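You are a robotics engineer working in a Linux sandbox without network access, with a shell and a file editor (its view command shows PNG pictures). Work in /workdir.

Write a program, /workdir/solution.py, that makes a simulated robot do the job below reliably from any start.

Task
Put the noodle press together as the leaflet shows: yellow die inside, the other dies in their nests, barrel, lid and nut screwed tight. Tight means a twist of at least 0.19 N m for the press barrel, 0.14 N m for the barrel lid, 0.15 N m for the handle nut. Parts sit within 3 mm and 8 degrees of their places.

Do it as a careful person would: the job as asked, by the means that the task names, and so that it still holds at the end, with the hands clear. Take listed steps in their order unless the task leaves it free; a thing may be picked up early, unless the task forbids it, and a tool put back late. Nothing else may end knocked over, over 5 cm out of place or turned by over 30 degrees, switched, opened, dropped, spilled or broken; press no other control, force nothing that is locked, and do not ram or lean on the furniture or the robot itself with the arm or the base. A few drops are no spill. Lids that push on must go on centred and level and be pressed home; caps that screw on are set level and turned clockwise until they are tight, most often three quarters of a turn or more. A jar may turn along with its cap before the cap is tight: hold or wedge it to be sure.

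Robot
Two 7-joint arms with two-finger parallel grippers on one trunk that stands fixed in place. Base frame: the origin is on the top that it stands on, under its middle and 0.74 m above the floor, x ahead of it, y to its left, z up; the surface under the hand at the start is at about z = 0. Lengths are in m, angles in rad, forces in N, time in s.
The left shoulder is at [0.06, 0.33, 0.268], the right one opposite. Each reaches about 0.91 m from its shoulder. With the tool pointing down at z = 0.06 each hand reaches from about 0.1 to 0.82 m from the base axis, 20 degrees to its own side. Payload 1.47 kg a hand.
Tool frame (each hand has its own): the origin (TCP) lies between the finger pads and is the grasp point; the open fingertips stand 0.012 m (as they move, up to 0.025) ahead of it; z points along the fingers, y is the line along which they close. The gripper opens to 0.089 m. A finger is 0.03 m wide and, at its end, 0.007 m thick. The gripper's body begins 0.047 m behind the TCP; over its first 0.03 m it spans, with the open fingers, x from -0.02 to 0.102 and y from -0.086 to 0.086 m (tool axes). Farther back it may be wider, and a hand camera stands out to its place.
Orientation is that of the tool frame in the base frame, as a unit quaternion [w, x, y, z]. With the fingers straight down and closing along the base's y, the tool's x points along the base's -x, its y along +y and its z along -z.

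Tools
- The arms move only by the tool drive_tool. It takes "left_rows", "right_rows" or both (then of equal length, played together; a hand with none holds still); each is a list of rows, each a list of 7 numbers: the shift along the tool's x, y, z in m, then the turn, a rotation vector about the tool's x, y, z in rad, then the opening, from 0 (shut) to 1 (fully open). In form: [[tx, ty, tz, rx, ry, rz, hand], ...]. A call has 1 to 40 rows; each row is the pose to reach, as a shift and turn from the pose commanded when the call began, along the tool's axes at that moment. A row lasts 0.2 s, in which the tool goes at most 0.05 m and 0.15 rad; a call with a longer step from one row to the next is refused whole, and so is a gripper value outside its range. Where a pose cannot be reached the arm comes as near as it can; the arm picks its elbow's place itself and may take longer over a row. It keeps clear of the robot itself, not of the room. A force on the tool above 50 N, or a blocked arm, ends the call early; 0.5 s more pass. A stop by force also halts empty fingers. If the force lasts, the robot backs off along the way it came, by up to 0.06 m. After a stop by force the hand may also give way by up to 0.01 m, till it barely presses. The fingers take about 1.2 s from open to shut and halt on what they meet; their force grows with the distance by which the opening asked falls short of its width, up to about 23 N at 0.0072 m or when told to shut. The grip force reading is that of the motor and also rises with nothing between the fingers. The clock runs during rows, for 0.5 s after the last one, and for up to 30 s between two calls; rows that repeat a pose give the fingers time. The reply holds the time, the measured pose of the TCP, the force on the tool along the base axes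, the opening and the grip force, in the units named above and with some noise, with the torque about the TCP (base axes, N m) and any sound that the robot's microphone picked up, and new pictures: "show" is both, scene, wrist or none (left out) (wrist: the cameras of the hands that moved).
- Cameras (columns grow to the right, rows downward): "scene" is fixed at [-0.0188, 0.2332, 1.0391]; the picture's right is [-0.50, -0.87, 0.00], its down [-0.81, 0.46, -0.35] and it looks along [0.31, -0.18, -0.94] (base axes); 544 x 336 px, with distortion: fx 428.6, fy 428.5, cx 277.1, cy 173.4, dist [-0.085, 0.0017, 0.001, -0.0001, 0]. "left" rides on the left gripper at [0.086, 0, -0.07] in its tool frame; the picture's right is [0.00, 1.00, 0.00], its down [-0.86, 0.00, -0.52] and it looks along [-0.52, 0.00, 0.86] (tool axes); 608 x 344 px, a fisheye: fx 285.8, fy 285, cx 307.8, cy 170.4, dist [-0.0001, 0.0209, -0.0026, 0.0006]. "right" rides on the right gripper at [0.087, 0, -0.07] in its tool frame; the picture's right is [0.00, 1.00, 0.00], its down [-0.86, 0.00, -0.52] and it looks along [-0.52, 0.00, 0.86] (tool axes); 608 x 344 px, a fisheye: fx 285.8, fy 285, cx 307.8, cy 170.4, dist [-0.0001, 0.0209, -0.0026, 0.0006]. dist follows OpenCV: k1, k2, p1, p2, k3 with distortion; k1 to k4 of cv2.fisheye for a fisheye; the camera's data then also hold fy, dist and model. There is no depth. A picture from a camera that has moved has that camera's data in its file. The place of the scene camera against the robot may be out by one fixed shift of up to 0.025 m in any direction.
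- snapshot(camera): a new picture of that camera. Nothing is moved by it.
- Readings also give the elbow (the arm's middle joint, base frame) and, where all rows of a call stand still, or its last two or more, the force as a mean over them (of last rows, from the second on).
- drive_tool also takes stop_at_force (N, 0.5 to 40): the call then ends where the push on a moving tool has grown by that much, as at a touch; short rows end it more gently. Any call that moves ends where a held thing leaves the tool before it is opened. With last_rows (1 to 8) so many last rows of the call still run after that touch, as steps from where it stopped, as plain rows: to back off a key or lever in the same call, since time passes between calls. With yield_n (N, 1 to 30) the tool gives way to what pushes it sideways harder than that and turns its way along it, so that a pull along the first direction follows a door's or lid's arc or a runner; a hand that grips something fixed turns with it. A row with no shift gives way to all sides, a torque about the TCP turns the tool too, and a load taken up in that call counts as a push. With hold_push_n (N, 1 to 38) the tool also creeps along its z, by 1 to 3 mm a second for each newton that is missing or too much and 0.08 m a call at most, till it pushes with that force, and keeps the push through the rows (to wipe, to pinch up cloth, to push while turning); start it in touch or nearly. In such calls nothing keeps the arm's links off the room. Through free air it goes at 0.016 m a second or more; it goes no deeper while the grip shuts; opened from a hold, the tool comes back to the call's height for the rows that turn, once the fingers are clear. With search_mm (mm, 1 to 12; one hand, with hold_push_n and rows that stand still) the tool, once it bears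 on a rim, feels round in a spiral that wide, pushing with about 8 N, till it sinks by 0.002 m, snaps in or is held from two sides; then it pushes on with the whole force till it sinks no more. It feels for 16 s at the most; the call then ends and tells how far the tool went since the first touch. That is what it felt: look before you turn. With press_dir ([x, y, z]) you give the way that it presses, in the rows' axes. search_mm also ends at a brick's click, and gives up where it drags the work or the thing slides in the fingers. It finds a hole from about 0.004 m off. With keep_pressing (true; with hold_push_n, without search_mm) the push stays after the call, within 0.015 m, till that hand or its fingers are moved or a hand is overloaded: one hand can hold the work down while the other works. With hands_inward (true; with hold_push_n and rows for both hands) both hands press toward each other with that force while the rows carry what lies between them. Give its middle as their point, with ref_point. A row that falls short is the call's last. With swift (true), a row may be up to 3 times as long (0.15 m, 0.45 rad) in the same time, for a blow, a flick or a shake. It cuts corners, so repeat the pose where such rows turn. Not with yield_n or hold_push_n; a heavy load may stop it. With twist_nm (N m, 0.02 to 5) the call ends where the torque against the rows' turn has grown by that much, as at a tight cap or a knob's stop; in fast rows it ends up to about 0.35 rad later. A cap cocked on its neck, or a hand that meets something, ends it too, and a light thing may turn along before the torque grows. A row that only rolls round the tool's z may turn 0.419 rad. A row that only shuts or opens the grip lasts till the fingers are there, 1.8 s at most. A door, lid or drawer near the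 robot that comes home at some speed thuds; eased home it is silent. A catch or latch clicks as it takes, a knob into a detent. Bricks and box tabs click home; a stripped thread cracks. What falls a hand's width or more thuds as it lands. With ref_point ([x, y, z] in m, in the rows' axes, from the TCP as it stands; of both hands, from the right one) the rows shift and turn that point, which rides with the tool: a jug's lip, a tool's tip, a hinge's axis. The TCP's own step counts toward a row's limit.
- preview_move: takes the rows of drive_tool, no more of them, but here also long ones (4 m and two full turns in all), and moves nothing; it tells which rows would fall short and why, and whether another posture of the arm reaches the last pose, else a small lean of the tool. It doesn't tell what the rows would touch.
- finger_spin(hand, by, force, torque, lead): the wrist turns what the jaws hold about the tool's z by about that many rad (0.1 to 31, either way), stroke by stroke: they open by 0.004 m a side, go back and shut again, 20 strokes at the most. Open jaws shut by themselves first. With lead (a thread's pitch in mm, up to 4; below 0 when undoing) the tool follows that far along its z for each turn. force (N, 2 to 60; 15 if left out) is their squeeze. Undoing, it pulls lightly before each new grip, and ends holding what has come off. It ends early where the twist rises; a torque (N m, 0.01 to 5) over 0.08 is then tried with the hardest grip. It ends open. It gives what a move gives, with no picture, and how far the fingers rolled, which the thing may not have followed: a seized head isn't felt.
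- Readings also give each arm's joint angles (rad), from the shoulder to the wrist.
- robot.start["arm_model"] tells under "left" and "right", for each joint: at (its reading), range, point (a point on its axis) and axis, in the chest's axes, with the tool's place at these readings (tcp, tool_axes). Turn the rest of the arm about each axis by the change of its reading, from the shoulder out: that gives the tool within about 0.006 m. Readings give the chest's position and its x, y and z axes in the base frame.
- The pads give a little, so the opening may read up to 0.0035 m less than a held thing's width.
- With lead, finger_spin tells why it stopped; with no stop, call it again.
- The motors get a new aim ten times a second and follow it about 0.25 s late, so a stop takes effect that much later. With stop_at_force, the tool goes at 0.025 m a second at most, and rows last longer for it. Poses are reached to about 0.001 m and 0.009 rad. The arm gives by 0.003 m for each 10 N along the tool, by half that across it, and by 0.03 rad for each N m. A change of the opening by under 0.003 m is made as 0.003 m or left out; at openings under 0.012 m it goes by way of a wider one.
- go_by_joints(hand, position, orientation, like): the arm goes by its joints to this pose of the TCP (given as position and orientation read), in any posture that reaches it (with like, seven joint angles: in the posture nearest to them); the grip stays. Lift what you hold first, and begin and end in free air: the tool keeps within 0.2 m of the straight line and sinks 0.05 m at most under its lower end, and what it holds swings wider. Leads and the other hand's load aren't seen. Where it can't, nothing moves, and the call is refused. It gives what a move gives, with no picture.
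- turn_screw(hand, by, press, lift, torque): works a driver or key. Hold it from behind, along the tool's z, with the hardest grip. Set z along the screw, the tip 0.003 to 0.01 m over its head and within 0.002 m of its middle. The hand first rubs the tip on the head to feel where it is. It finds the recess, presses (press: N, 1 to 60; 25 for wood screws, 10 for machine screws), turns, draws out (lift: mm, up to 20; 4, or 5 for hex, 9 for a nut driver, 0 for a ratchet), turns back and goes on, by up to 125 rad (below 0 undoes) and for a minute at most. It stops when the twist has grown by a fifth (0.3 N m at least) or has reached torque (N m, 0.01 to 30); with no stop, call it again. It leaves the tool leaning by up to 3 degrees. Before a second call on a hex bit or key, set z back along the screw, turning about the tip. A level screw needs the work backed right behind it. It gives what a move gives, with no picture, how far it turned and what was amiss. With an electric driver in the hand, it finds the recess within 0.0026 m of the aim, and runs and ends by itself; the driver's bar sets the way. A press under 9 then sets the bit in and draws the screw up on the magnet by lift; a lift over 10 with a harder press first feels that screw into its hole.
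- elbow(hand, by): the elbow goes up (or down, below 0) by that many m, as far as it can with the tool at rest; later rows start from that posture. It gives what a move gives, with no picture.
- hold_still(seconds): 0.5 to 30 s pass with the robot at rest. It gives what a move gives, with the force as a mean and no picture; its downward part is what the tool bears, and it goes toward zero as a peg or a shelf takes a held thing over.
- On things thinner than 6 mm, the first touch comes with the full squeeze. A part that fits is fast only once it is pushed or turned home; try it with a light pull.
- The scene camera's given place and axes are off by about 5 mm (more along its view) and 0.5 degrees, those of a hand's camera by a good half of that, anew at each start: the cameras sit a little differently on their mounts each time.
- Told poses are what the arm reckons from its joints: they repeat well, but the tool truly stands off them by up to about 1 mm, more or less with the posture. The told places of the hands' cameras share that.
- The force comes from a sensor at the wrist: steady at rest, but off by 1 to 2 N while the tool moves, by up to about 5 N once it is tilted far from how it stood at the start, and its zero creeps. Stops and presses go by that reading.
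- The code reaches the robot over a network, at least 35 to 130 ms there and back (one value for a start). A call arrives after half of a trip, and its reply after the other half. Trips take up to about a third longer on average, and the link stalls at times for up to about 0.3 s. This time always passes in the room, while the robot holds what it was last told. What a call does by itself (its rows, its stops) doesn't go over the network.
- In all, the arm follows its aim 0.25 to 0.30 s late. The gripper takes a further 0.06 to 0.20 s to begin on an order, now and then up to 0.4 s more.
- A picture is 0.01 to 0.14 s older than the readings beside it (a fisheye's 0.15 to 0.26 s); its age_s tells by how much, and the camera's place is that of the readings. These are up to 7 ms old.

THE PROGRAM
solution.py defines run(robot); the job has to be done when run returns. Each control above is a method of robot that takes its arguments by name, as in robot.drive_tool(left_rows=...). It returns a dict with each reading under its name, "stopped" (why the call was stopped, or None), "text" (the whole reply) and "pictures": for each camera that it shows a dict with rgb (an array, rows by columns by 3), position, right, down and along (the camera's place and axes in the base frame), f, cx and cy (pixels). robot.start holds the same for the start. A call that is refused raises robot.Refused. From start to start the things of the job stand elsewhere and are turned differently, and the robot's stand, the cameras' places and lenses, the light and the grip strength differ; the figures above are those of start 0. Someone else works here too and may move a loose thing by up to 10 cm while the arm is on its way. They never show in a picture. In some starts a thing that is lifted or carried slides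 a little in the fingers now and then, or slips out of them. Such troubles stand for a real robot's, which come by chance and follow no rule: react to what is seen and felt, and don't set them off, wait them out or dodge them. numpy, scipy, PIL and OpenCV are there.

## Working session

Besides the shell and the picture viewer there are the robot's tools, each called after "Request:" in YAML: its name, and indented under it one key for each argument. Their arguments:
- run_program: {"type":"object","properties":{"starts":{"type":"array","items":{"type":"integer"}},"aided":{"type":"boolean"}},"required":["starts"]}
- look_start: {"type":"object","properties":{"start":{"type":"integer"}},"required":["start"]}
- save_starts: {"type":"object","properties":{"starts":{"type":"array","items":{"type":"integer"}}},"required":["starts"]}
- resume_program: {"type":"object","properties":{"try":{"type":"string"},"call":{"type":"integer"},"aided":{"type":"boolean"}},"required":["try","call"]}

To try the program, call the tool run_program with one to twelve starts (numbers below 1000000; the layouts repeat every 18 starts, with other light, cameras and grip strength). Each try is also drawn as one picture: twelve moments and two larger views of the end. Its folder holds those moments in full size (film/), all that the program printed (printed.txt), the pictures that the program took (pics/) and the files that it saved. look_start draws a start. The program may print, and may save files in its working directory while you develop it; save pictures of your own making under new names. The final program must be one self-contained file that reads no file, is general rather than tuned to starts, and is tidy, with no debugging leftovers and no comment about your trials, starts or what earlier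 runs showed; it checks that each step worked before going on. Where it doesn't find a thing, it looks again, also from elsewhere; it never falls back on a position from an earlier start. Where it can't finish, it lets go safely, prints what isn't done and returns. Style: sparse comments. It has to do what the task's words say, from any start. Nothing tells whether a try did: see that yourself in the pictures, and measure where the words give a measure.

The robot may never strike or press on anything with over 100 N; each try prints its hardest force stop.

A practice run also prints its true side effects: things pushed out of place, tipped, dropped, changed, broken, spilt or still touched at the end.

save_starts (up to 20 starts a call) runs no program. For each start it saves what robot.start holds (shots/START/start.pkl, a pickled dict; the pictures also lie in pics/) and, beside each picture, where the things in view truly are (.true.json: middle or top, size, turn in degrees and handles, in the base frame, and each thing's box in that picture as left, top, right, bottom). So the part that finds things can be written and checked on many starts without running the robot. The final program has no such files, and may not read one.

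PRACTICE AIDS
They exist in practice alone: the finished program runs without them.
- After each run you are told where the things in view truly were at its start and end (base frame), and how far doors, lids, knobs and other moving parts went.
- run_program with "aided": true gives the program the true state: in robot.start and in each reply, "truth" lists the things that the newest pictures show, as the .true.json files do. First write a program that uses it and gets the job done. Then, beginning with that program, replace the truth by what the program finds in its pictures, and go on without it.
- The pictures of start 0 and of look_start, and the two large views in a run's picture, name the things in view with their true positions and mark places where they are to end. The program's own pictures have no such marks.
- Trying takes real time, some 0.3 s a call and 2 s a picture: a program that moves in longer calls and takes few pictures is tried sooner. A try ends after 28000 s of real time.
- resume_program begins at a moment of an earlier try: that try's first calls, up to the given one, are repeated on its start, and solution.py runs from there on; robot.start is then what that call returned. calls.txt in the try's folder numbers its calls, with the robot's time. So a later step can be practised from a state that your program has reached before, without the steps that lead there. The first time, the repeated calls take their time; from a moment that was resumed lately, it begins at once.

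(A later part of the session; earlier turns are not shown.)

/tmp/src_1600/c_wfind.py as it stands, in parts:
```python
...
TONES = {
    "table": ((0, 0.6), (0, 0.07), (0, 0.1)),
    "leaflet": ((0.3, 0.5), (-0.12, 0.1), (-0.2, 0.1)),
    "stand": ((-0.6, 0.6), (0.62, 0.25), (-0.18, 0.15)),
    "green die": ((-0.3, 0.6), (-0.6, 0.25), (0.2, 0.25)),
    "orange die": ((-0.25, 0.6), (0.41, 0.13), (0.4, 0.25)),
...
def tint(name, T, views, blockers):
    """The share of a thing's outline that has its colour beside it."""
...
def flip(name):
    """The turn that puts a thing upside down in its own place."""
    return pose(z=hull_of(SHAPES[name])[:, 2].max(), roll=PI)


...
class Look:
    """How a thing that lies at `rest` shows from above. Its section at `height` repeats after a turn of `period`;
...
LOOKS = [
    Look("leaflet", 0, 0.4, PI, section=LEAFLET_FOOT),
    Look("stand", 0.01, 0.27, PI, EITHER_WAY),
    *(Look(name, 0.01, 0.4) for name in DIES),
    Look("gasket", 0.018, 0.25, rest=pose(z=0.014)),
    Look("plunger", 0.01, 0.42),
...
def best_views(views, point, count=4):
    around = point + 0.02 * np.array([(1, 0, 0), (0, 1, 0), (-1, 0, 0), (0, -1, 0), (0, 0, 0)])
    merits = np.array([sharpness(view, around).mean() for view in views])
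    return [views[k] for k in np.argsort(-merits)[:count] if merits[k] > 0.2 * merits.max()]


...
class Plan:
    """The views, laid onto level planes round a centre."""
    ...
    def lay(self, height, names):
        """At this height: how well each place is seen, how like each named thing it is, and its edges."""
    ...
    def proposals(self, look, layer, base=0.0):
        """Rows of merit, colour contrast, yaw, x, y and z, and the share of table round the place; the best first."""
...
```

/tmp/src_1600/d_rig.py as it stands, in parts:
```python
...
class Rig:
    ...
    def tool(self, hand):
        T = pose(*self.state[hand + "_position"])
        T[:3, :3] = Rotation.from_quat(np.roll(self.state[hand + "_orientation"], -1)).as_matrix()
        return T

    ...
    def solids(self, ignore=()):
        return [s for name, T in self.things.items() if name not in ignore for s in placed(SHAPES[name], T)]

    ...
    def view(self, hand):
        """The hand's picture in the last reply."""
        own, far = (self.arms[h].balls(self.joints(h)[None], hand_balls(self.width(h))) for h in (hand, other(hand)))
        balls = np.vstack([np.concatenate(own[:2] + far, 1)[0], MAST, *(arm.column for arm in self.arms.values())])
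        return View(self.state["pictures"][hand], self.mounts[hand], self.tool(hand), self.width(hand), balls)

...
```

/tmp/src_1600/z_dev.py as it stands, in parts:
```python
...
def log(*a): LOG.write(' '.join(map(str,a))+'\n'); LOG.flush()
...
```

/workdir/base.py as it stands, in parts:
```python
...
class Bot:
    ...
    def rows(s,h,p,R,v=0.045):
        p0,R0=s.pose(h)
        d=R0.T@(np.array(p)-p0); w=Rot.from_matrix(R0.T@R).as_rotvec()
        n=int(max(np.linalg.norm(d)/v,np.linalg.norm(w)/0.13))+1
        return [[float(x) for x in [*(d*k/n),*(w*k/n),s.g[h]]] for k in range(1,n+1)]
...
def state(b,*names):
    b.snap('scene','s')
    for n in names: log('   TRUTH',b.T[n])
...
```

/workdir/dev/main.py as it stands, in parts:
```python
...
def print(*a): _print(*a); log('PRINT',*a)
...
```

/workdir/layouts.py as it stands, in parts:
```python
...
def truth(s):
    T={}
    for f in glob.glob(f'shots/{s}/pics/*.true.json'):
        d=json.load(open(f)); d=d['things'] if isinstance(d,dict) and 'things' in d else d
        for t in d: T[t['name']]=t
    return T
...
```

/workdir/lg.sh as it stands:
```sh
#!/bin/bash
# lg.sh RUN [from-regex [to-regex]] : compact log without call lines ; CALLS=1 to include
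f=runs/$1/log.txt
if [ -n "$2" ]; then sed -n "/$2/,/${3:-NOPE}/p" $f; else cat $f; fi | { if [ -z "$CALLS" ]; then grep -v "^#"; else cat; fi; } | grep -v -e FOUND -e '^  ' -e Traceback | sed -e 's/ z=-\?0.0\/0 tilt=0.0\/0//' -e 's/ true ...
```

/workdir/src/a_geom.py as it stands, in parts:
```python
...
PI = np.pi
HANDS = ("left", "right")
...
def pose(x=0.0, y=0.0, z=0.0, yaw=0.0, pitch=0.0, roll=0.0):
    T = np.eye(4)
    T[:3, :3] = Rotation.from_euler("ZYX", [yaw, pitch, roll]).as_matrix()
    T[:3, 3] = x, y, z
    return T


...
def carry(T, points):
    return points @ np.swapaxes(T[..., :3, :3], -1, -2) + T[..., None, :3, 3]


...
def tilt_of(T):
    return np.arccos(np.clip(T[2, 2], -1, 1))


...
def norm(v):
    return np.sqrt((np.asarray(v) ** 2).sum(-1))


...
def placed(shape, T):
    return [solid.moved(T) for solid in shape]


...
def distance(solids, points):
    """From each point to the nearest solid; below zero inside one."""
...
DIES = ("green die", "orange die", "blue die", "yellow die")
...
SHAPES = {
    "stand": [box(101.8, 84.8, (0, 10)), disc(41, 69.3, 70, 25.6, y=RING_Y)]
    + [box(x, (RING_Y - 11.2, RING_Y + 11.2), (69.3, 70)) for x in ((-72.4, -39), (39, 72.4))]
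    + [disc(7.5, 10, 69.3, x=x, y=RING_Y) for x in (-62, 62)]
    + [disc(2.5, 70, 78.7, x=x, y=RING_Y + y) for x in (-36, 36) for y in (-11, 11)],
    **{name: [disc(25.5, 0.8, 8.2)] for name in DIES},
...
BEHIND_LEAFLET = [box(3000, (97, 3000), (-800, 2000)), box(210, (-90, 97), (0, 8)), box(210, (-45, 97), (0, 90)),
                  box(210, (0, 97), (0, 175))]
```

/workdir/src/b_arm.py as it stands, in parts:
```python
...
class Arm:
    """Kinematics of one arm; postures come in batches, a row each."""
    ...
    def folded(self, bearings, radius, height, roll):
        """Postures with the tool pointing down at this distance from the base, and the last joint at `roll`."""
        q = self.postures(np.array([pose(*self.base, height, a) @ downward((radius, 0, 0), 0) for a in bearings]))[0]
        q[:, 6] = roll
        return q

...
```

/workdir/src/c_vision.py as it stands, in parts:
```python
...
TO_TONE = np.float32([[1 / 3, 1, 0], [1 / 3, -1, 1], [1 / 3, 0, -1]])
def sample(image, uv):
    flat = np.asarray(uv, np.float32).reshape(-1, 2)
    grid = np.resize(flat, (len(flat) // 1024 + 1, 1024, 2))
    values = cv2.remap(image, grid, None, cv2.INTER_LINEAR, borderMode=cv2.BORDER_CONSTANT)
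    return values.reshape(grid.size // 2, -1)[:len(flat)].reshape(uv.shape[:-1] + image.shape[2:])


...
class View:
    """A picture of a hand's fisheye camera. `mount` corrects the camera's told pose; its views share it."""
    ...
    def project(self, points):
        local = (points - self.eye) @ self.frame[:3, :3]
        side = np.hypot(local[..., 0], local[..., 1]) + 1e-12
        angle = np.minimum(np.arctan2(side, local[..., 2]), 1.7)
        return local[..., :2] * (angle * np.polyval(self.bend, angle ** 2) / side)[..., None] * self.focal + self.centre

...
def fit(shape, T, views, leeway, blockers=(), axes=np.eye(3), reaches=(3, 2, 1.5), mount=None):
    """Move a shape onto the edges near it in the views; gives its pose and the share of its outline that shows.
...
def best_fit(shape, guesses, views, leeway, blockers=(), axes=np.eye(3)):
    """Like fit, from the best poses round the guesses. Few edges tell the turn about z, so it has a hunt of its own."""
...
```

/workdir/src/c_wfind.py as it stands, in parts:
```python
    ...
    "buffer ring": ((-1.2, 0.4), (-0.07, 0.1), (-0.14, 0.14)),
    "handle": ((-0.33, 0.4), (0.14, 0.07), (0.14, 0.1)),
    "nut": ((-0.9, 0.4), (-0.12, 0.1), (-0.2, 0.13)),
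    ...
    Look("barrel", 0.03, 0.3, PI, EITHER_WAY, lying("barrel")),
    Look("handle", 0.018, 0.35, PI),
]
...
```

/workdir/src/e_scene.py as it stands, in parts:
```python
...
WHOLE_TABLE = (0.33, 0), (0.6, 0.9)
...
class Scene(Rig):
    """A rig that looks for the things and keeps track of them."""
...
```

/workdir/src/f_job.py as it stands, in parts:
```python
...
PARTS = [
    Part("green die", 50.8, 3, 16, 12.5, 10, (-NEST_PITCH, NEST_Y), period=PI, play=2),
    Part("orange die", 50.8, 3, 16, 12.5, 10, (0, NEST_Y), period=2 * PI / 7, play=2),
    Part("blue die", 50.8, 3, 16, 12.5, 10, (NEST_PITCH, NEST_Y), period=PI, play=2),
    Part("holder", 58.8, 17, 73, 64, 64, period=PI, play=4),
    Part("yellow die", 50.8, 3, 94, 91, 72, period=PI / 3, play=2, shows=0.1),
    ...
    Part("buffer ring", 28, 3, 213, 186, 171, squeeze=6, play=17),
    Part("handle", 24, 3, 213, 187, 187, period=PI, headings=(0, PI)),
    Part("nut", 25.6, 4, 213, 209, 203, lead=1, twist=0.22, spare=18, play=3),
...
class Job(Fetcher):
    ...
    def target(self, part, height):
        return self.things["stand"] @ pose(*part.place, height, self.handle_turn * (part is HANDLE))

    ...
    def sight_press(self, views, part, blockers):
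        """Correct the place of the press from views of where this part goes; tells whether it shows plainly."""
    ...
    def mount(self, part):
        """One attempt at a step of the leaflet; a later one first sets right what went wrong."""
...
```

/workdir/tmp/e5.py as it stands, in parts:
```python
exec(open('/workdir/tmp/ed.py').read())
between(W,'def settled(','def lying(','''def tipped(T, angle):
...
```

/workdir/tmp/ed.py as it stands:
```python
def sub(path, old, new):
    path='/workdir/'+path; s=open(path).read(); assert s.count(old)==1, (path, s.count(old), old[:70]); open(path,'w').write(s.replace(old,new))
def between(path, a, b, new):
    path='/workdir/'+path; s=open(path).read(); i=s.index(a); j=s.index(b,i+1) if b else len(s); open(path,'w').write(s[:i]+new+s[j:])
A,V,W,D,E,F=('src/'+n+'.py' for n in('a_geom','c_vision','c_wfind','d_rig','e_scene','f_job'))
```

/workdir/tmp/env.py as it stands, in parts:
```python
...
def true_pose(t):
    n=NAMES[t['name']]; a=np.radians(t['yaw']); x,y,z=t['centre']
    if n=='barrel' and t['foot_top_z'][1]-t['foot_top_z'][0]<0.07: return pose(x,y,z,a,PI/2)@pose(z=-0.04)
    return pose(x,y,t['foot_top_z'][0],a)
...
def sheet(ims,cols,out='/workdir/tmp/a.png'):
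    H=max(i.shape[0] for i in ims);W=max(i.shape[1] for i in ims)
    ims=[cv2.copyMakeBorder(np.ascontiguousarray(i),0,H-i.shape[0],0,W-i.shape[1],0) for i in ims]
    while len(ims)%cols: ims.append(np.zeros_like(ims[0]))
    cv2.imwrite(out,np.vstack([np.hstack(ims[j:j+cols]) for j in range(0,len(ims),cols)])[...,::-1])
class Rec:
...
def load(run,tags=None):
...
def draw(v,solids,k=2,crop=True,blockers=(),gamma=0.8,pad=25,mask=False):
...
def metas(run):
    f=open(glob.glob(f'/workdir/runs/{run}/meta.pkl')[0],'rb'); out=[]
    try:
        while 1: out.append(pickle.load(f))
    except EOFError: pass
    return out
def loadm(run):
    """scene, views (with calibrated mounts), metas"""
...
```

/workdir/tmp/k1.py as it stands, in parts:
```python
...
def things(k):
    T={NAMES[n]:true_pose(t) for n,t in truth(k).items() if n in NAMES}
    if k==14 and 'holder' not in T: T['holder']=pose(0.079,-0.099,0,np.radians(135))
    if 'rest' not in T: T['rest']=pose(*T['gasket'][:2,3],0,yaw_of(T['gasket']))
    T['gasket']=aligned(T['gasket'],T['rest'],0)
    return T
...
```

```bash
cd /workdir && cat > tmp/h6.py <<'EOF'
exec(open('/workdir/tmp/env.py').read())
r,V,M=loadm('048_start130'); S=[v for v in V if v.tag=='survey']
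T=[v.truth['handle'] for v in S if 'handle' in v.truth][0]
look=[l for l in LOOKS if l.name=='handle'][0]
r.things=dict(M[0]['things']); r.walls=placed(BEHIND_LEAFLET,r.things['leaflet'])
print(len(S))
for views in (S[:20],S):
    P=Plan(views,*WHOLE_TABLE); rows=P.proposals(look,P.lay(look.height,['table','handle']))
    free=distance(r.solids()+r.walls,rows[:,3:6]+(0,0,0.005))>0.008
    for row in rows[free][:7]: print(row)
    close=best_views(views,T[:3,3]); print('fit',look.fit(T,close,r.solids())[1])
sheet([draw(v,[placed(SHAPES['handle'],T)],k=2,pad=50) for v in close],4)
EOF
OMP_NUM_THREADS=1 python tmp/h6.py
```

```text
47
[ 0.464  0.18  -0.957  0.13   0.575  0.     0.071]
[ 0.448  0.168 -0.957  0.078  0.652  0.     0.088]
[ 0.445  0.165 -0.957  0.103  0.615  0.     0.101]
[ 0.412  0.088 -1.857  0.365 -0.18   0.     0.328]
[ 0.402  0.07  -1.97   0.615  0.54   0.     0.186]
[ 0.387  0.167 -3.095  0.343  0.697  0.     0.066]
[ 0.383  0.083 -1.97   0.625  0.565  0.     0.087]
fit 0.40859428665135017
[ 0.405  0.083 -1.857  0.368 -0.173  0.     0.331]
[ 0.405  0.053 -3.095  0.148  0.565  0.     0.322]
[ 0.38   0.061 -1.632  0.53  -0.343  0.     0.306]
[ 0.374  0.177 -1.576  0.49  -0.495  0.     0.421]
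[ 0.363  0.124 -1.519  0.448 -0.5    0.     0.409]
[ 0.362  0.046 -1.632  0.535 -0.24   0.     0.356]
[ 0.354  0.128 -1.576  0.555 -0.48   0.     0.408]
fit 0.3804237314195409
```

View /workdir/tmp/a.png

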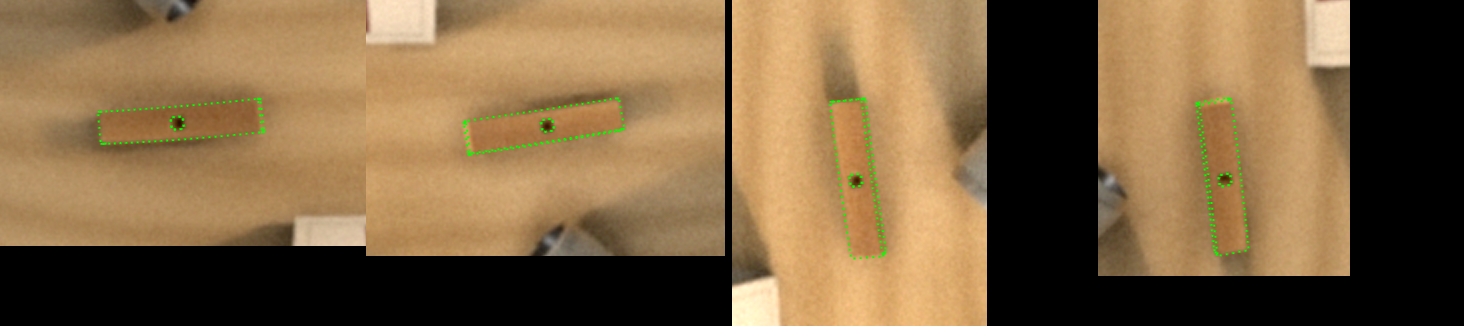

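```bash
cd /workdir
cat > tmp/h7.py <<'EOF'
exec(open('/workdir/tmp/env.py').read())
out=[]
for p in sorted(glob.glob('runs/04[1-8]*/views.pkl')):
    f=open(p,'rb'); st=pickle.load(f); lo=(9,)
    try:
        while 1:
            x=pickle.load(f); s=x['state']
            for h in s['pictures']:
                if h in HANDS: lo=min(lo,(s[h+'_joint angles'][1],x['tag'],np.round(s[h+'_position'],2).tolist()))
    except EOFError: pass
    out.append((lo,p[5:-10]))
for o in sorted(out)[:10]: print(o)
a=Arm(st['arm_model']['right'],np.array(st['chest position'])); print(a.low,a.high,a.folded([0],0.15,0.46,2.4))
EOF
OMP_NUM_THREADS=1 python tmp/h7.py
```

```text
((-1.63, 'search orange die', [0.19, -0.38, 0.33]), '041_start101')
((-1.611, 'survey', [0.21, 0.33, 0.33]), '046_start115')
((-1.559, 'survey', [0.17, 0.4, 0.33]), '042_start107')
((-1.557, 'survey', [0.17, 0.4, 0.33]), '047_start125')
((-1.496, 'survey', [0.19, 0.41, 0.33]), '048_start130')
((-1.391, 'survey', [-0.01, 0.16, 0.33]), '046_start117')
((-1.388, 'survey', [0.03, 0.12, 0.33]), '042_start104')
((-1.384, 'search barrel', [0.19, -0.28, 0.25]), '048_start128')
((-1.304, 'search holder', [0.16, 0.46, 0.15]), '047_start124')
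((-1.234, 'survey', [0.04, 0.12, 0.33]), '047_start122')
[-3.054 -2.025 -3.054 -0.052 -3.054 -1.658 -3.054] [3.054 2.059 3.054 3.159 3.054 3.107 3.054] [[-0.    -0.917  0.     2.037  0.     2.021  2.4  ]]
```

```bash
cd /workdir && cat > tmp/h8.py <<'EOF'
# cache the survey views (first sweep + calibration) of each run in compact form
exec(open('/workdir/tmp/env.py').read())
def survey(run_,upto=20):
    M=metas(run_); f=open(f'/workdir/runs/{run_}/views.pkl','rb'); st=pickle.load(f); r=Scene(Rec(st)); V=[]
    for h in HANDS: r.mounts[h][:]=M[0]['mounts'][h]
    while len(V)<upto:
        x=pickle.load(f)
        if x['tag']!='survey': break
        r.state=x['state']
        for h,p in x['state']['pictures'].items():
            if h in HANDS:
                v=r.view(h); v.hand,v.rgb,v.truth=h,p['rgb'],{n:true_pose(t) for n,t in x['truth'].items()}; V.append(v)
    r.things=dict(M[0]['things']); r.walls=placed(BEHIND_LEAFLET,r.things['leaflet'])
    return r,V
ALL=[os.path.basename(p) for p in sorted(glob.glob('runs/*')) if os.path.basename(p)>='030' and os.path.exists(p+'/meta.pkl') and os.path.basename(p)[:3] not in('038','039','040','043','045')]
seen=set(); ALL=[r for r in ALL[::-1] if r!='046_start115' and not (r[4:] in seen or seen.add(r[4:]))]
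if __name__=='__main__':
  for run_ in ALL[int(sys.argv[1])::2]:
    r,V=survey(run_); T=V[-1].truth['handle']; tones=[]; tab=[]
    for v in best_views(V,T[:3,3]):
        P=carry(T,np.array([(x,y,0.016) for x in np.r_[-0.05:-0.01:0.004,0.012:0.052:0.004] for y in(-0.006,0,0.006)]))
        Q=carry(T,np.array([(x,y,0) for x in np.r_[-0.05:0.05:0.004] for y in(-0.035,0.035)]))
        for pts,o in((P,tones),(Q,tab)): o.append(np.median(np.log((sample(v.image,v.project(pts))+0.1)/1.1)@TO_TONE,0))
    print(run_[4:],np.mean(tones,0).round(2),np.mean(tab,0).round(2),flush=True)
EOF
(OMP_NUM_THREADS=1 timeout 560 python tmp/h8.py 0 > /tmp/h2a.txt 2>&1 & OMP_NUM_THREADS=1 timeout 560 python tmp/h8.py 1 > /tmp/h2b.txt 2>&1; wait); python - <<'EOF'
import re,numpy as np
L=open('/tmp/h2a.txt').readlines()+open('/tmp/h2b.txt').readlines()
A=np.array([[float(x) for x in re.findall(r'-?\d+\.\d*',l)] for l in L if l.startswith('start')]); np.set_printoptions(precision=2,suppress=True)
print(len(A)); print(np.percentile(A,[0,5,25,50,75,95,100],axis=0)); print([l for l in L if 'start130' in l or not l.startswith('start')][:3])
EOF
```

```text
55
[[-0.74  0.11  0.07 -0.33 -0.01 -0.03]
 [-0.56  0.12  0.09 -0.27 -0.01 -0.01]
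 [-0.41  0.13  0.13 -0.17  0.    0.  ]
 [-0.32  0.14  0.16 -0.11  0.01  0.01]
 [-0.27  0.15  0.18 -0.07  0.01  0.03]
 [-0.2   0.16  0.2   0.05  0.02  0.04]
 [-0.19  0.2   0.25  0.06  0.07  0.1 ]]
['start130 [-0.29  0.2   0.25] [-0.06  0.07  0.1 ]\n']
```

```bash
cd /workdir && cat > tmp/h9.py <<'EOF'
__name__='x'
exec(open('/workdir/tmp/h8.py').read())
for run_ in sys.argv[1:]:
    r,V=survey(run_); T=V[-1].truth['handle']; best=best_views(V,T[:3,3])
    for h in HANDS:
        o=[]
        for v in V:
            if v.hand==h:
                im=cv2.GaussianBlur(np.float32(v.rgb),(0,0),0.6); t=np.median((im/(v.image+1e-6))[100:200,100:500].reshape(-1,3),0)
                o.append(('*' if v in best else '')+'%.0f/%.0f'%tuple(100*(np.log(t)@TO_TONE)[1:]))
        print(run_,h,' '.join(o))
    if run_.endswith('130'): sheet([draw(v,[],k=1,crop=False) for v in best]+[(np.clip(v.image/1.5,0,1)*255).astype(np.uint8)[::-1,::-1] for v in best],4)
EOF
OMP_NUM_THREADS=1 python tmp/h9.py 048_start130 048_start129 048_start128 047_start122 044_start112; python -c "
import cv2; i=cv2.imread('/workdir/tmp/a.png'); cv2.imwrite('/workdir/tmp/a.png',cv2.resize(i,None,fx=.6,fy=.6,interpolation=cv2.INTER_AREA))"
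```

```text
048_start130 left 23/45 22/43 21/43 22/43 19/35 22/42 18/37 19/36
048_start130 right 23/38 26/48 25/43 23/38 *25/42 *24/40 *23/38 *26/43 26/44 23/38 22/36 21/33
048_start129 left 18/38 17/36 19/37 17/34 17/36 17/36 19/37 18/37 16/33 17/35 17/36
048_start129 right *21/36 19/33 *19/33 *21/35 *21/35 20/35 18/30 19/32 19/32
048_start128 left 26/43 25/41 *26/43 25/39 24/41 26/43 25/40 25/40 26/42
048_start128 right *26/47 24/42 25/44 *24/44 25/45 25/44 *25/45 26/48 25/44 24/42 20/36
047_start122 left 23/41 20/39 *22/40 22/40 22/40 21/41 *22/39 21/37 20/40
047_start122 right 21/42 22/40 *21/40 21/41 21/41 *21/41 22/43 22/40 21/38 21/41
044_start112 left 26/44 24/41 25/42 25/42 26/43 25/42 23/41 26/44
044_start112 right 25/46 26/45 25/42 25/45 *24/45 *24/43 *24/45 *25/44 25/46 23/40 23/41 25/45
```

View /workdir/tmp/a.png

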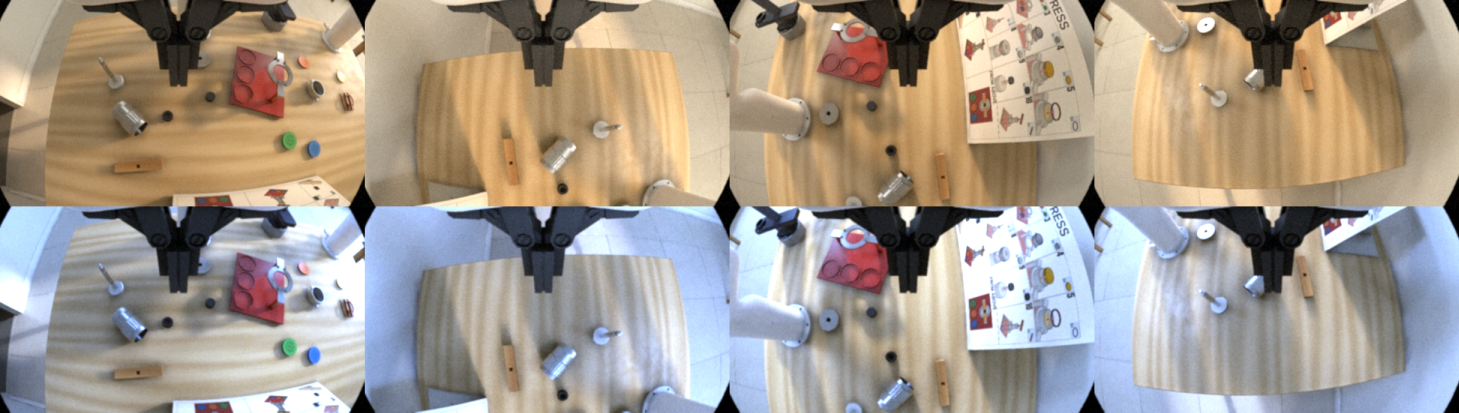

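```bash
cd /workdir && cat > tmp/h10.py <<'EOF'
__name__='x'
exec(open('/workdir/tmp/h8.py').read())
look=[l for l in LOOKS if l.name=='handle'][0]
SET=[((-0.33,0.4),(0.14,0.07),(0.14,0.1)),((-0.33,0.4),(0.165,0.075),(0.185,0.115)),((-0.33,0.4),(0.18,0.08),(0.2,0.13))]
for run_ in ALL[int(sys.argv[1])::2]:
    r,V=survey(run_); T=V[-1].truth['handle']; taken=placed(SHAPES['stand'],r.things['stand'])+placed(SHAPES['leaflet'],r.things['leaflet'])+r.walls
    P=Plan(V,*WHOLE_TABLE); o=[]
    for tone in SET:
        TONES['handle']=tone
        rows=P.proposals(look,P.lay(look.height,['table','handle']))
        rows=rows[(distance(taken,rows[:,3:6]+(0,0,0.005))>0.008)&(rows[:,6]>0.33)][:4]; good=bad=0; rank=9
        for k,(m,c,yaw,x,y,_,_) in enumerate(rows):
            close=best_views(V,np.array([x,y,look.height]))
            if not close: continue
            S,s=look.fit(pose(x,y,0,yaw),close,taken); s*=np.sqrt(c)/look.usual
            if norm((S-T)[:2,3])<0.006: good=max(good,s); rank=min(rank,k)
            else: bad=max(bad,s)
        o+=[good,bad,rank]
    print(run_[4:],*['%.2f'%x for x in o],flush=True)
EOF
(OMP_NUM_THREADS=1 timeout 575 python tmp/h10.py 0 > /tmp/h2a.txt 2>&1 & OMP_NUM_THREADS=1 timeout 575 python tmp/h10.py 1 > /tmp/h2b.txt 2>&1; wait); cat > /tmp/st.py <<'EOF'
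import re,numpy as np
L=open('/tmp/h2a.txt').readlines()+open('/tmp/h2b.txt').readlines()
A=np.array([[float(x) for x in l.split()[1:]] for l in L if l.startswith('start')]); np.set_printoptions(precision=2,suppress=True,linewidth=150)
print(len(A)); print(np.percentile(A,[0,5,25,50,95,100],axis=0)); print([l for l in L if 'start130' in l or not l.startswith('start')][:3])
EOF
python /tmp/st.py
```

```text
55
[[0.   0.12 0.   0.58 0.08 0.   0.59 0.07 0.  ]
 [0.77 0.14 0.   0.83 0.11 0.   0.79 0.1  0.  ]
 [0.89 0.17 0.   0.9  0.14 0.   0.87 0.16 0.  ]
 [1.   0.2  0.   1.   0.18 0.   0.96 0.2  0.  ]
 [1.42 0.28 0.   1.35 0.27 0.   1.29 0.29 0.  ]
 [1.49 0.36 9.   1.42 0.29 0.   1.36 0.35 0.  ]]
['start130 0.00 0.24 9.00 0.60 0.16 0.00 0.71 0.12 0.00\n']
```

```bash
cd /workdir && python - <<'EOF'
exec(open('tmp/ed.py').read())
sub(W,'"handle": ((-0.33, 0.4), (0.14, 0.07), (0.14, 0.1)),','"handle": ((-0.33, 0.4), (0.17, 0.08), (0.19, 0.12)),')
sub(W,'Look("handle", 0.018, 0.35, PI)','Look("handle", 0.018, 0.3, PI)')
EOF
cat > tmp/h11.py <<'EOF'
__name__='x'
exec(open('/workdir/tmp/h8.py').read())
SET=[((-0.33,0.4),(0.14,0.07),(0.14,0.1)),TONES['handle']]
for run_ in ALL[int(sys.argv[1])::2]:
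    M=metas(run_); m=[m for m in M if m['meta']=='check handle']
    if not m: continue
    m=m[-1]; f=open(f'/workdir/runs/{run_}/views.pkl','rb'); st=pickle.load(f); r=Scene(Rec(st))
    for h in HANDS: r.mounts[h][:]=m['mounts'][h]
    while 1:
        x=pickle.load(f)
        if x['n']>m['n']: break
    r.state=x['state']; v=r.view([h for h in r.state['pictures'] if h in HANDS][0]); r.things=m['things']; b=r.solids(['handle'])
    T,s=best_fit(SHAPES['handle'],[r.things['handle']],[v],(0.0015,0.0015,0,0,0,0.04),b); o=[]
    for tone in SET: TONES['handle']=tone; o.append(s*tint('handle',T,[v],b)**.5)
    print(run_[4:],*['%.2f'%x for x in o],flush=True)
EOF
(OMP_NUM_THREADS=1 timeout 575 python tmp/h11.py 0 > /tmp/h2a.txt 2>&1 & OMP_NUM_THREADS=1 timeout 575 python tmp/h11.py 1 > /tmp/h2b.txt 2>&1; wait); python /tmp/st.py
python - <<'EOF'
import re,glob,numpy as np,collections
D=collections.defaultdict(list)
home={'green die':10,'orange die':10,'blue die':10,'holder':64,'barrel':(94,86),'plunger':81,'lid':(161,153),'buffer ring':171,'handle':187,'nut':(209,203)}
for f in glob.glob('/workdir/runs/04[1-9]*/log.txt'):
    if '046_start115' in f: continue
    for l in open(f):
        m=re.match(r'CHECK (.*) err=\[(.*), (.*)\] z=(.*)/(-?\d+) tilt=.*/(\d+) yaw.* s=([\d.]+) off',l)
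        if m:
            ok=abs(float(m[4])-float(m[5]))<3 and abs(float(m[2]))<6 and abs(float(m[3]))<6 and int(m[6])%180<5
            D[m[1],ok].append(float(m[7]))
for k in sorted(D): print(k,len(D[k]),np.round(np.percentile(D[k],[0,10,50,100]),2))
EOF
```

```text
45
[[0.3  0.25]
 [0.32 0.28]
 [0.45 0.39]
 [0.49 0.44]
 [0.57 0.51]
 [0.61 0.54]]
['start130 0.31 0.28\n']
('barrel', False) 1 [0.08 0.08 0.08 0.08]
('barrel', True) 94 [0.3  0.38 0.44 0.53]
('blue die', False) 3 [0.   0.   0.   0.58]
('blue die', True) 30 [0.5  0.56 0.64 0.74]
('buffer ring', False) 2 [0.13 0.14 0.16 0.18]
('buffer ring', True) 31 [0.4  0.5  0.56 0.67]
('gasket', False) 10 [0.17 0.2  0.26 0.34]
('gasket', True) 25 [0.18 0.21 0.27 0.38]
('green die', False) 2 [0.52 0.52 0.54 0.56]
('green die', True) 30 [0.54 0.6  0.68 0.75]
('handle', True) 31 [0.3  0.33 0.5  0.61]
('holder', True) 31 [0.25 0.37 0.4  0.52]
('lid', True) 94 [0.28 0.42 0.49 0.58]
('nut', True) 93 [0.3  0.32 0.42 0.58]
('orange die', False) 1 [0.56 0.56 0.56 0.56]
('orange die', True) 30 [0.5  0.58 0.65 0.77]
('plunger', True) 31 [0.29 0.33 0.42 0.56]
('yellow die', False) 1 [0.1 0.1 0.1 0.1]
('yellow die', True) 31 [0.12 0.15 0.24 0.36]
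```

```bash
cd /workdir && python - <<'EOF'
exec(open('tmp/ed.py').read())
sub(W,'(0.17, 0.08), (0.19, 0.12)),','(0.165, 0.08), (0.18, 0.12)),')
sub(F,'period=PI, headings=(0, PI)),','period=PI, headings=(0, PI), shows=0.16),')
import re,glob
for f in sorted(glob.glob('/workdir/runs/04[1-9]*/log.txt')):
    if '046_start115' in f: continue
    for l in open(f):
        m=re.match(r'CHECK (.* die) err=\[(.*), (.*)\] z=(.*)/(-?\d+) tilt=.*/(\d+) yaw.* s=([\d.]+) off',l)
        if m and float(m[7])>0.3 and not(abs(float(m[4])-float(m[5]))<3 and abs(float(m[2]))<6 and abs(float(m[3]))<6 and int(m[6])%180<5): print(f[14:-8],l.strip()[:170])
EOF
```

```text
046_start116 CHECK green die err=[-0.1, 0.9] z=10.0/9 tilt=0.0/6 yaw=62/61 s=0.56 off [-2.1, 2.8] true=[0.289, -0.066, 0.017] z=[0.009, 0.025] yaw=61.0 tilt=6
047_start123 CHECK orange die err=[-0.8, -1.0] z=10.0/9 tilt=0.0/6 yaw=179/-82 s=0.56 off [-2.2, -2.5] true=[0.35, 0.042, 0.017] z=[0.009, 0.025] yaw=-82.0 tilt=6
048_start126 CHECK green die err=[1.4, -1.0] z=10.0/9 tilt=0.0/6 yaw=-134/-131 s=0.52 off [1.4, -2.9] true=[0.286, 0.143, 0.017] z=[0.009, 0.025] yaw=-131.0 tilt=6
048_start128 CHECK blue die err=[-0.1, 2.4] z=10.0/9 tilt=0.0/6 yaw=90/94 s=0.58 off [-1.1, 2.8] true=[0.291, -0.144, 0.017] z=[0.009, 0.025] yaw=94.0 tilt=6
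```

```bash
cd /workdir && cat > tmp/h12.py <<'EOF'
import pickle,numpy as np
for run_,name in(('046_start116','green die'),('047_start123','orange die'),('048_start126','green die'),('048_start128','blue die')):
    f=open(f'/workdir/runs/{run_}/views.pkl','rb'); pickle.load(f); last=None; o=[]
    try:
        while 1:
            x=pickle.load(f); t=x['truth'].get(name)
            if t and name in x['seen'] and t['centre'][2]>0.012:
                k=(t['centre'],t.get('tilt'))
                if k!=last: o.append(f"#{x['n']} t={x['state']['t']:.0f} {x['tag']} {k}")
                last=k
    except EOFError: pass
    print(run_,name,*o[:7],sep='\n  ')
EOF
python tmp/h12.py; CALLS=1 W=135 ./lg.sh 048_start126 '^GRIP green' '^CHECK green' | sed -E 's/ t=[0-9.]*//; s/ g=[0-9.]*//; s/ q7=[-0-9.]*//'; CALLS=1 W=135 ./lg.sh 047_start123 '^GRIP orange' '^CHECK orange' | sed -E 's/ t=[0-9.]*//; s/ g=[0-9.]*//; s/ q7=[-0-9.]*//'
```

```text
046_start116
  green die
  #82 t=197 insert green die ([0.292, -0.069, 0.056], 0)
  #88 t=206 check green die ([0.289, -0.066, 0.017], 6)
  #232 t=504 check yellow die ([0.29, -0.066, 0.017], 6)
  #332 t=806 check barrel ([0.292, -0.067, 0.015], 0)
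047_start123
  orange die
  #104 t=237 insert orange die ([0.352, 0.046, 0.057], 0)
  #111 t=247 check orange die ([0.35, 0.042, 0.017], 6)
  #130 t=298 check blue die ([0.351, 0.042, 0.017], 6)
  #292 t=763 check barrel ([0.352, 0.046, 0.015], 0)
048_start126
  green die
  #94 t=206 insert green die ([0.284, 0.145, 0.056], 0)
  #100 t=214 check green die ([0.286, 0.143, 0.017], 6)
  #401 t=1028 check lid ([0.283, 0.145, 0.015], 0)
048_start128
  blue die
  #156 t=360 insert blue die ([0.291, -0.142, 0.057], 0)
  #162 t=369 check blue die ([0.291, -0.144, 0.017], 6)
  #441 t=1067 check plunger ([0.293, -0.146, 0.015], 0)
GRIP green die err=[0.9,0.8] z=53.8/52 tilt=0.4/0 yaw=-134/-132 s=0.80 ch [0.4] free s=0.79 [0.2,-1.9,-0.6] slide [-0.0,-1.0,1.0]
PRESS err=[2.0,-1.2] yaw=-132/-133 s=0.68 change [2.0,-2.0]
#95 drive r p=[0.2858,0.1428,0.0496] F=[-0.5,0.1,0.3] w=0.0507 Tz=0.0 {sf: 8}  
#96 drive r p=[0.2856,0.1438,0.04] F=[-0.1,-0.2,0.4] w=0.0507 Tz=0.0 {sf: 4} stopped in row 6 (right hand): FO
#97 drive r p=[0.2864,0.1423,0.0408] F=[0.1,-0.1,0.2] w=0.0507 Tz=0.0   
#98 drive r p=[0.2862,0.1425,0.0409] F=[0.0,-0.3,0.4] w=0.0588 Tz=0.0   
#99 drive r p=[0.285,0.1446,0.1811] F=[0.0,-0.3,0.6] w=0.0588 Tz=0.01   
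#100 drive r p=[0.2851,0.1448,0.1815] F=[-0.3,0.0,0.4] w=0.0588 Tz=0.0 {'show': 'wrist'}  
PRESS err=[1.0,0.1] yaw=-133/-133 s=0.68 change [-0.8,1.3]
CHECK green die err=[1.4,-1.0] z=10.0/9 tilt=0.0/6 yaw=-134/-131 s=0.52 off [1.4,-2.9]
GRIP orange die err=[0.7,0.0] z=54.4/52 tilt=0.2/0 yaw=126/-82 s=0.72 ch [2.3] free s=0.72 [2.1,-2.0,-0.2] slide [1.0,0.0,0.0]
PRESS err=[-0.4,-1.4] yaw=-178/-177 s=0.57 change [0.2,-1.3]
#105 drive r p=[0.3495,0.0412,0.0494] F=[-0.2,0.0,-0.3] w=0.0507 Tz=-0.01 {sf: 8}  
#106 drive r p=[0.3506,0.0427,0.0378] F=[1.3,1.8,-0.1] w=0.0507 Tz=0.02 {sf: 4} stopped in row 6 (right hand): 
#107 drive r p=[0.3504,0.042,0.0392] F=[0.4,1.9,0.7] w=0.0507 Tz=-0.01   
#108 drive r p=[0.3502,0.0409,0.0388] F=[0.1,0.0,-0.1] w=0.0597 Tz=0.0   
#109 drive r p=[0.3511,0.0418,0.1814] F=[0.2,-0.4,-0.3] w=0.0597 Tz=-0.01   
#110 drive r p=[0.352,0.0442,0.1813] F=[-0.1,-0.1,-0.4] w=0.0597 Tz=-0.02   
#111 drive r p=[0.3521,0.0441,0.1814] F=[-0.1,0.0,-0.3] w=0.0597 Tz=-0.02 {'show': 'wrist'}  
PRESS err=[-0.5,-0.4] yaw=-177/-177 s=0.62 change [-0.3,1.0]
CHECK orange die err=[-0.8,-1.0] z=10.0/9 tilt=0.0/6 yaw=179/-82 s=0.56 off [-2.2,-2.5]
```

```bash
cd /workdir
cat > tmp/h13.py <<'EOF'
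__name__='x'
exec(open('/workdir/tmp/h8.py').read())
os.makedirs('/tmp/dies',exist_ok=True)
for run_ in ALL[int(sys.argv[1])::2]:
    M=[m for m in metas(run_) if m['meta'] in [f'{k} {n}' for k in('check','grip') for n in DIES[:3]]]
    f=open(f'/workdir/runs/{run_}/views.pkl','rb'); st=pickle.load(f); r=Scene(Rec(st)); out=[]
    for m in M:
        for h in HANDS: r.mounts[h][:]=m['mounts'][h]
        while 1:
            x=pickle.load(f)
            if x['n']>=m['n']+m['meta'].startswith('check'): break
        r.state=x['state']; h=[h for h in r.state['pictures'] if h in HANDS][0]; v=r.view(h); v.rgb=r.state['pictures'][h]['rgb']; v.mount=v.mount.copy(); v.image=v.image.astype(np.float32)
        out.append(dict(m,view=v.__dict__,truth=x['truth'],tool=r.tool(h),hand=h,run=run_))
    pickle.dump(out,open(f'/tmp/dies/{run_}.pkl','wb'))
EOF
(OMP_NUM_THREADS=1 timeout 575 python tmp/h13.py 0 & OMP_NUM_THREADS=1 timeout 575 python tmp/h13.py 1; wait) 2>&1 | tail -5
cat > tmp/h14.py <<'EOF'
exec(open('/workdir/tmp/env.py').read())
def cases(kind,part=None):
    for f in sorted(glob.glob('/tmp/dies/*.pkl'))[slice(*part) if part else slice(None)]:
        for d in pickle.load(open(f,'rb')):
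            if d['meta'].startswith(kind):
                v=View.__new__(View); v.__dict__.update(d['view']); j=Job.__new__(Job); j.things=dict(d['things']); j.press=list(d['press']); j.handle_turn=0; j.held=d['held']
                p=[p for p in PARTS if d['meta'].endswith(p.name)][0]
                yield d,v,j,p
if __name__=='__main__':
  ims=[]
  for d,v,j,p in cases('check',(int(sys.argv[1]),None,2)):
    t=d['truth'][p.name]
    if t['centre'][2]<0.012 or t['centre'][2]>0.03: continue
    j.sight_press([v],p,placed(p.shape,j.target(p,p.home))); target=j.target(p,p.home); b=j.solids([p.name])
    T,s=best_fit(p.shape,[target],[v],(0.0015,0.0015,0,0,0,0.04),b)
    F,sf=fit(p.shape,T,[v],(0.002,0.002,0.001,0.05,0.05,0.01),b,reaches=(3,2,1.5,1.5))
    nest=(true_pose(d['truth']['stand'])@pose(*p.place))[:2,3]
    print(d['run'],p.name[:3],t.get('tilt'),'%.1f %.1f %.2f %.1f %.2f'%(1000*norm(nest-t['centre'][:2]),1000*norm((T-target)[:2,3]),s,np.degrees(tilt_of(F)),sf),flush=True)
EOF
(OMP_NUM_THREADS=1 timeout 500 python tmp/h14.py 0 > /tmp/h2a.txt 2>&1 & OMP_NUM_THREADS=1 timeout 500 python tmp/h14.py 1 > /tmp/h2b.txt 2>&1; wait); cat > /tmp/st2.py <<'EOF'
import numpy as np
L=open('/tmp/h2a.txt').readlines()+open('/tmp/h2b.txt').readlines(); np.set_printoptions(precision=2,suppress=True,linewidth=150)
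print([l for l in L if l[0]!='0'][:8]); L=[l for l in L if l[0]=='0']
A=np.array([[float(x) for x in l.split()[2:]] for l in L]); rim=(A[:,0]%180>2)&(A[:,0]<178)
print(len(A)); print(np.percentile(A[~rim],[0,5,50,90,95,99,100],axis=0)[:,1:]); print(*[l for l,r in zip(L,rim) if r],sep='')
EOF
python /tmp/st2.py
```

```text
[]
144
[[0.1  0.2  0.65 0.1  0.69]
 [0.4  0.59 0.69 0.2  0.71]
 [1.6  1.65 0.78 0.5  0.79]
 [2.6  2.5  0.82 1.   0.83]
 [2.7  2.7  0.83 1.1  0.85]
 [3.44 3.06 0.86 1.46 0.87]
 [3.6  3.4  0.87 1.5  0.87]]
046_start116 gre 6 1.9 3.5 0.62 0.3 0.62
047_start123 ora 6 2.4 3.3 0.61 0.5 0.65
048_start126 gre 6 1.7 3.2 0.56 0.2 0.56
048_start128 blu 6 0.5 3.0 0.62 0.3 0.61
```

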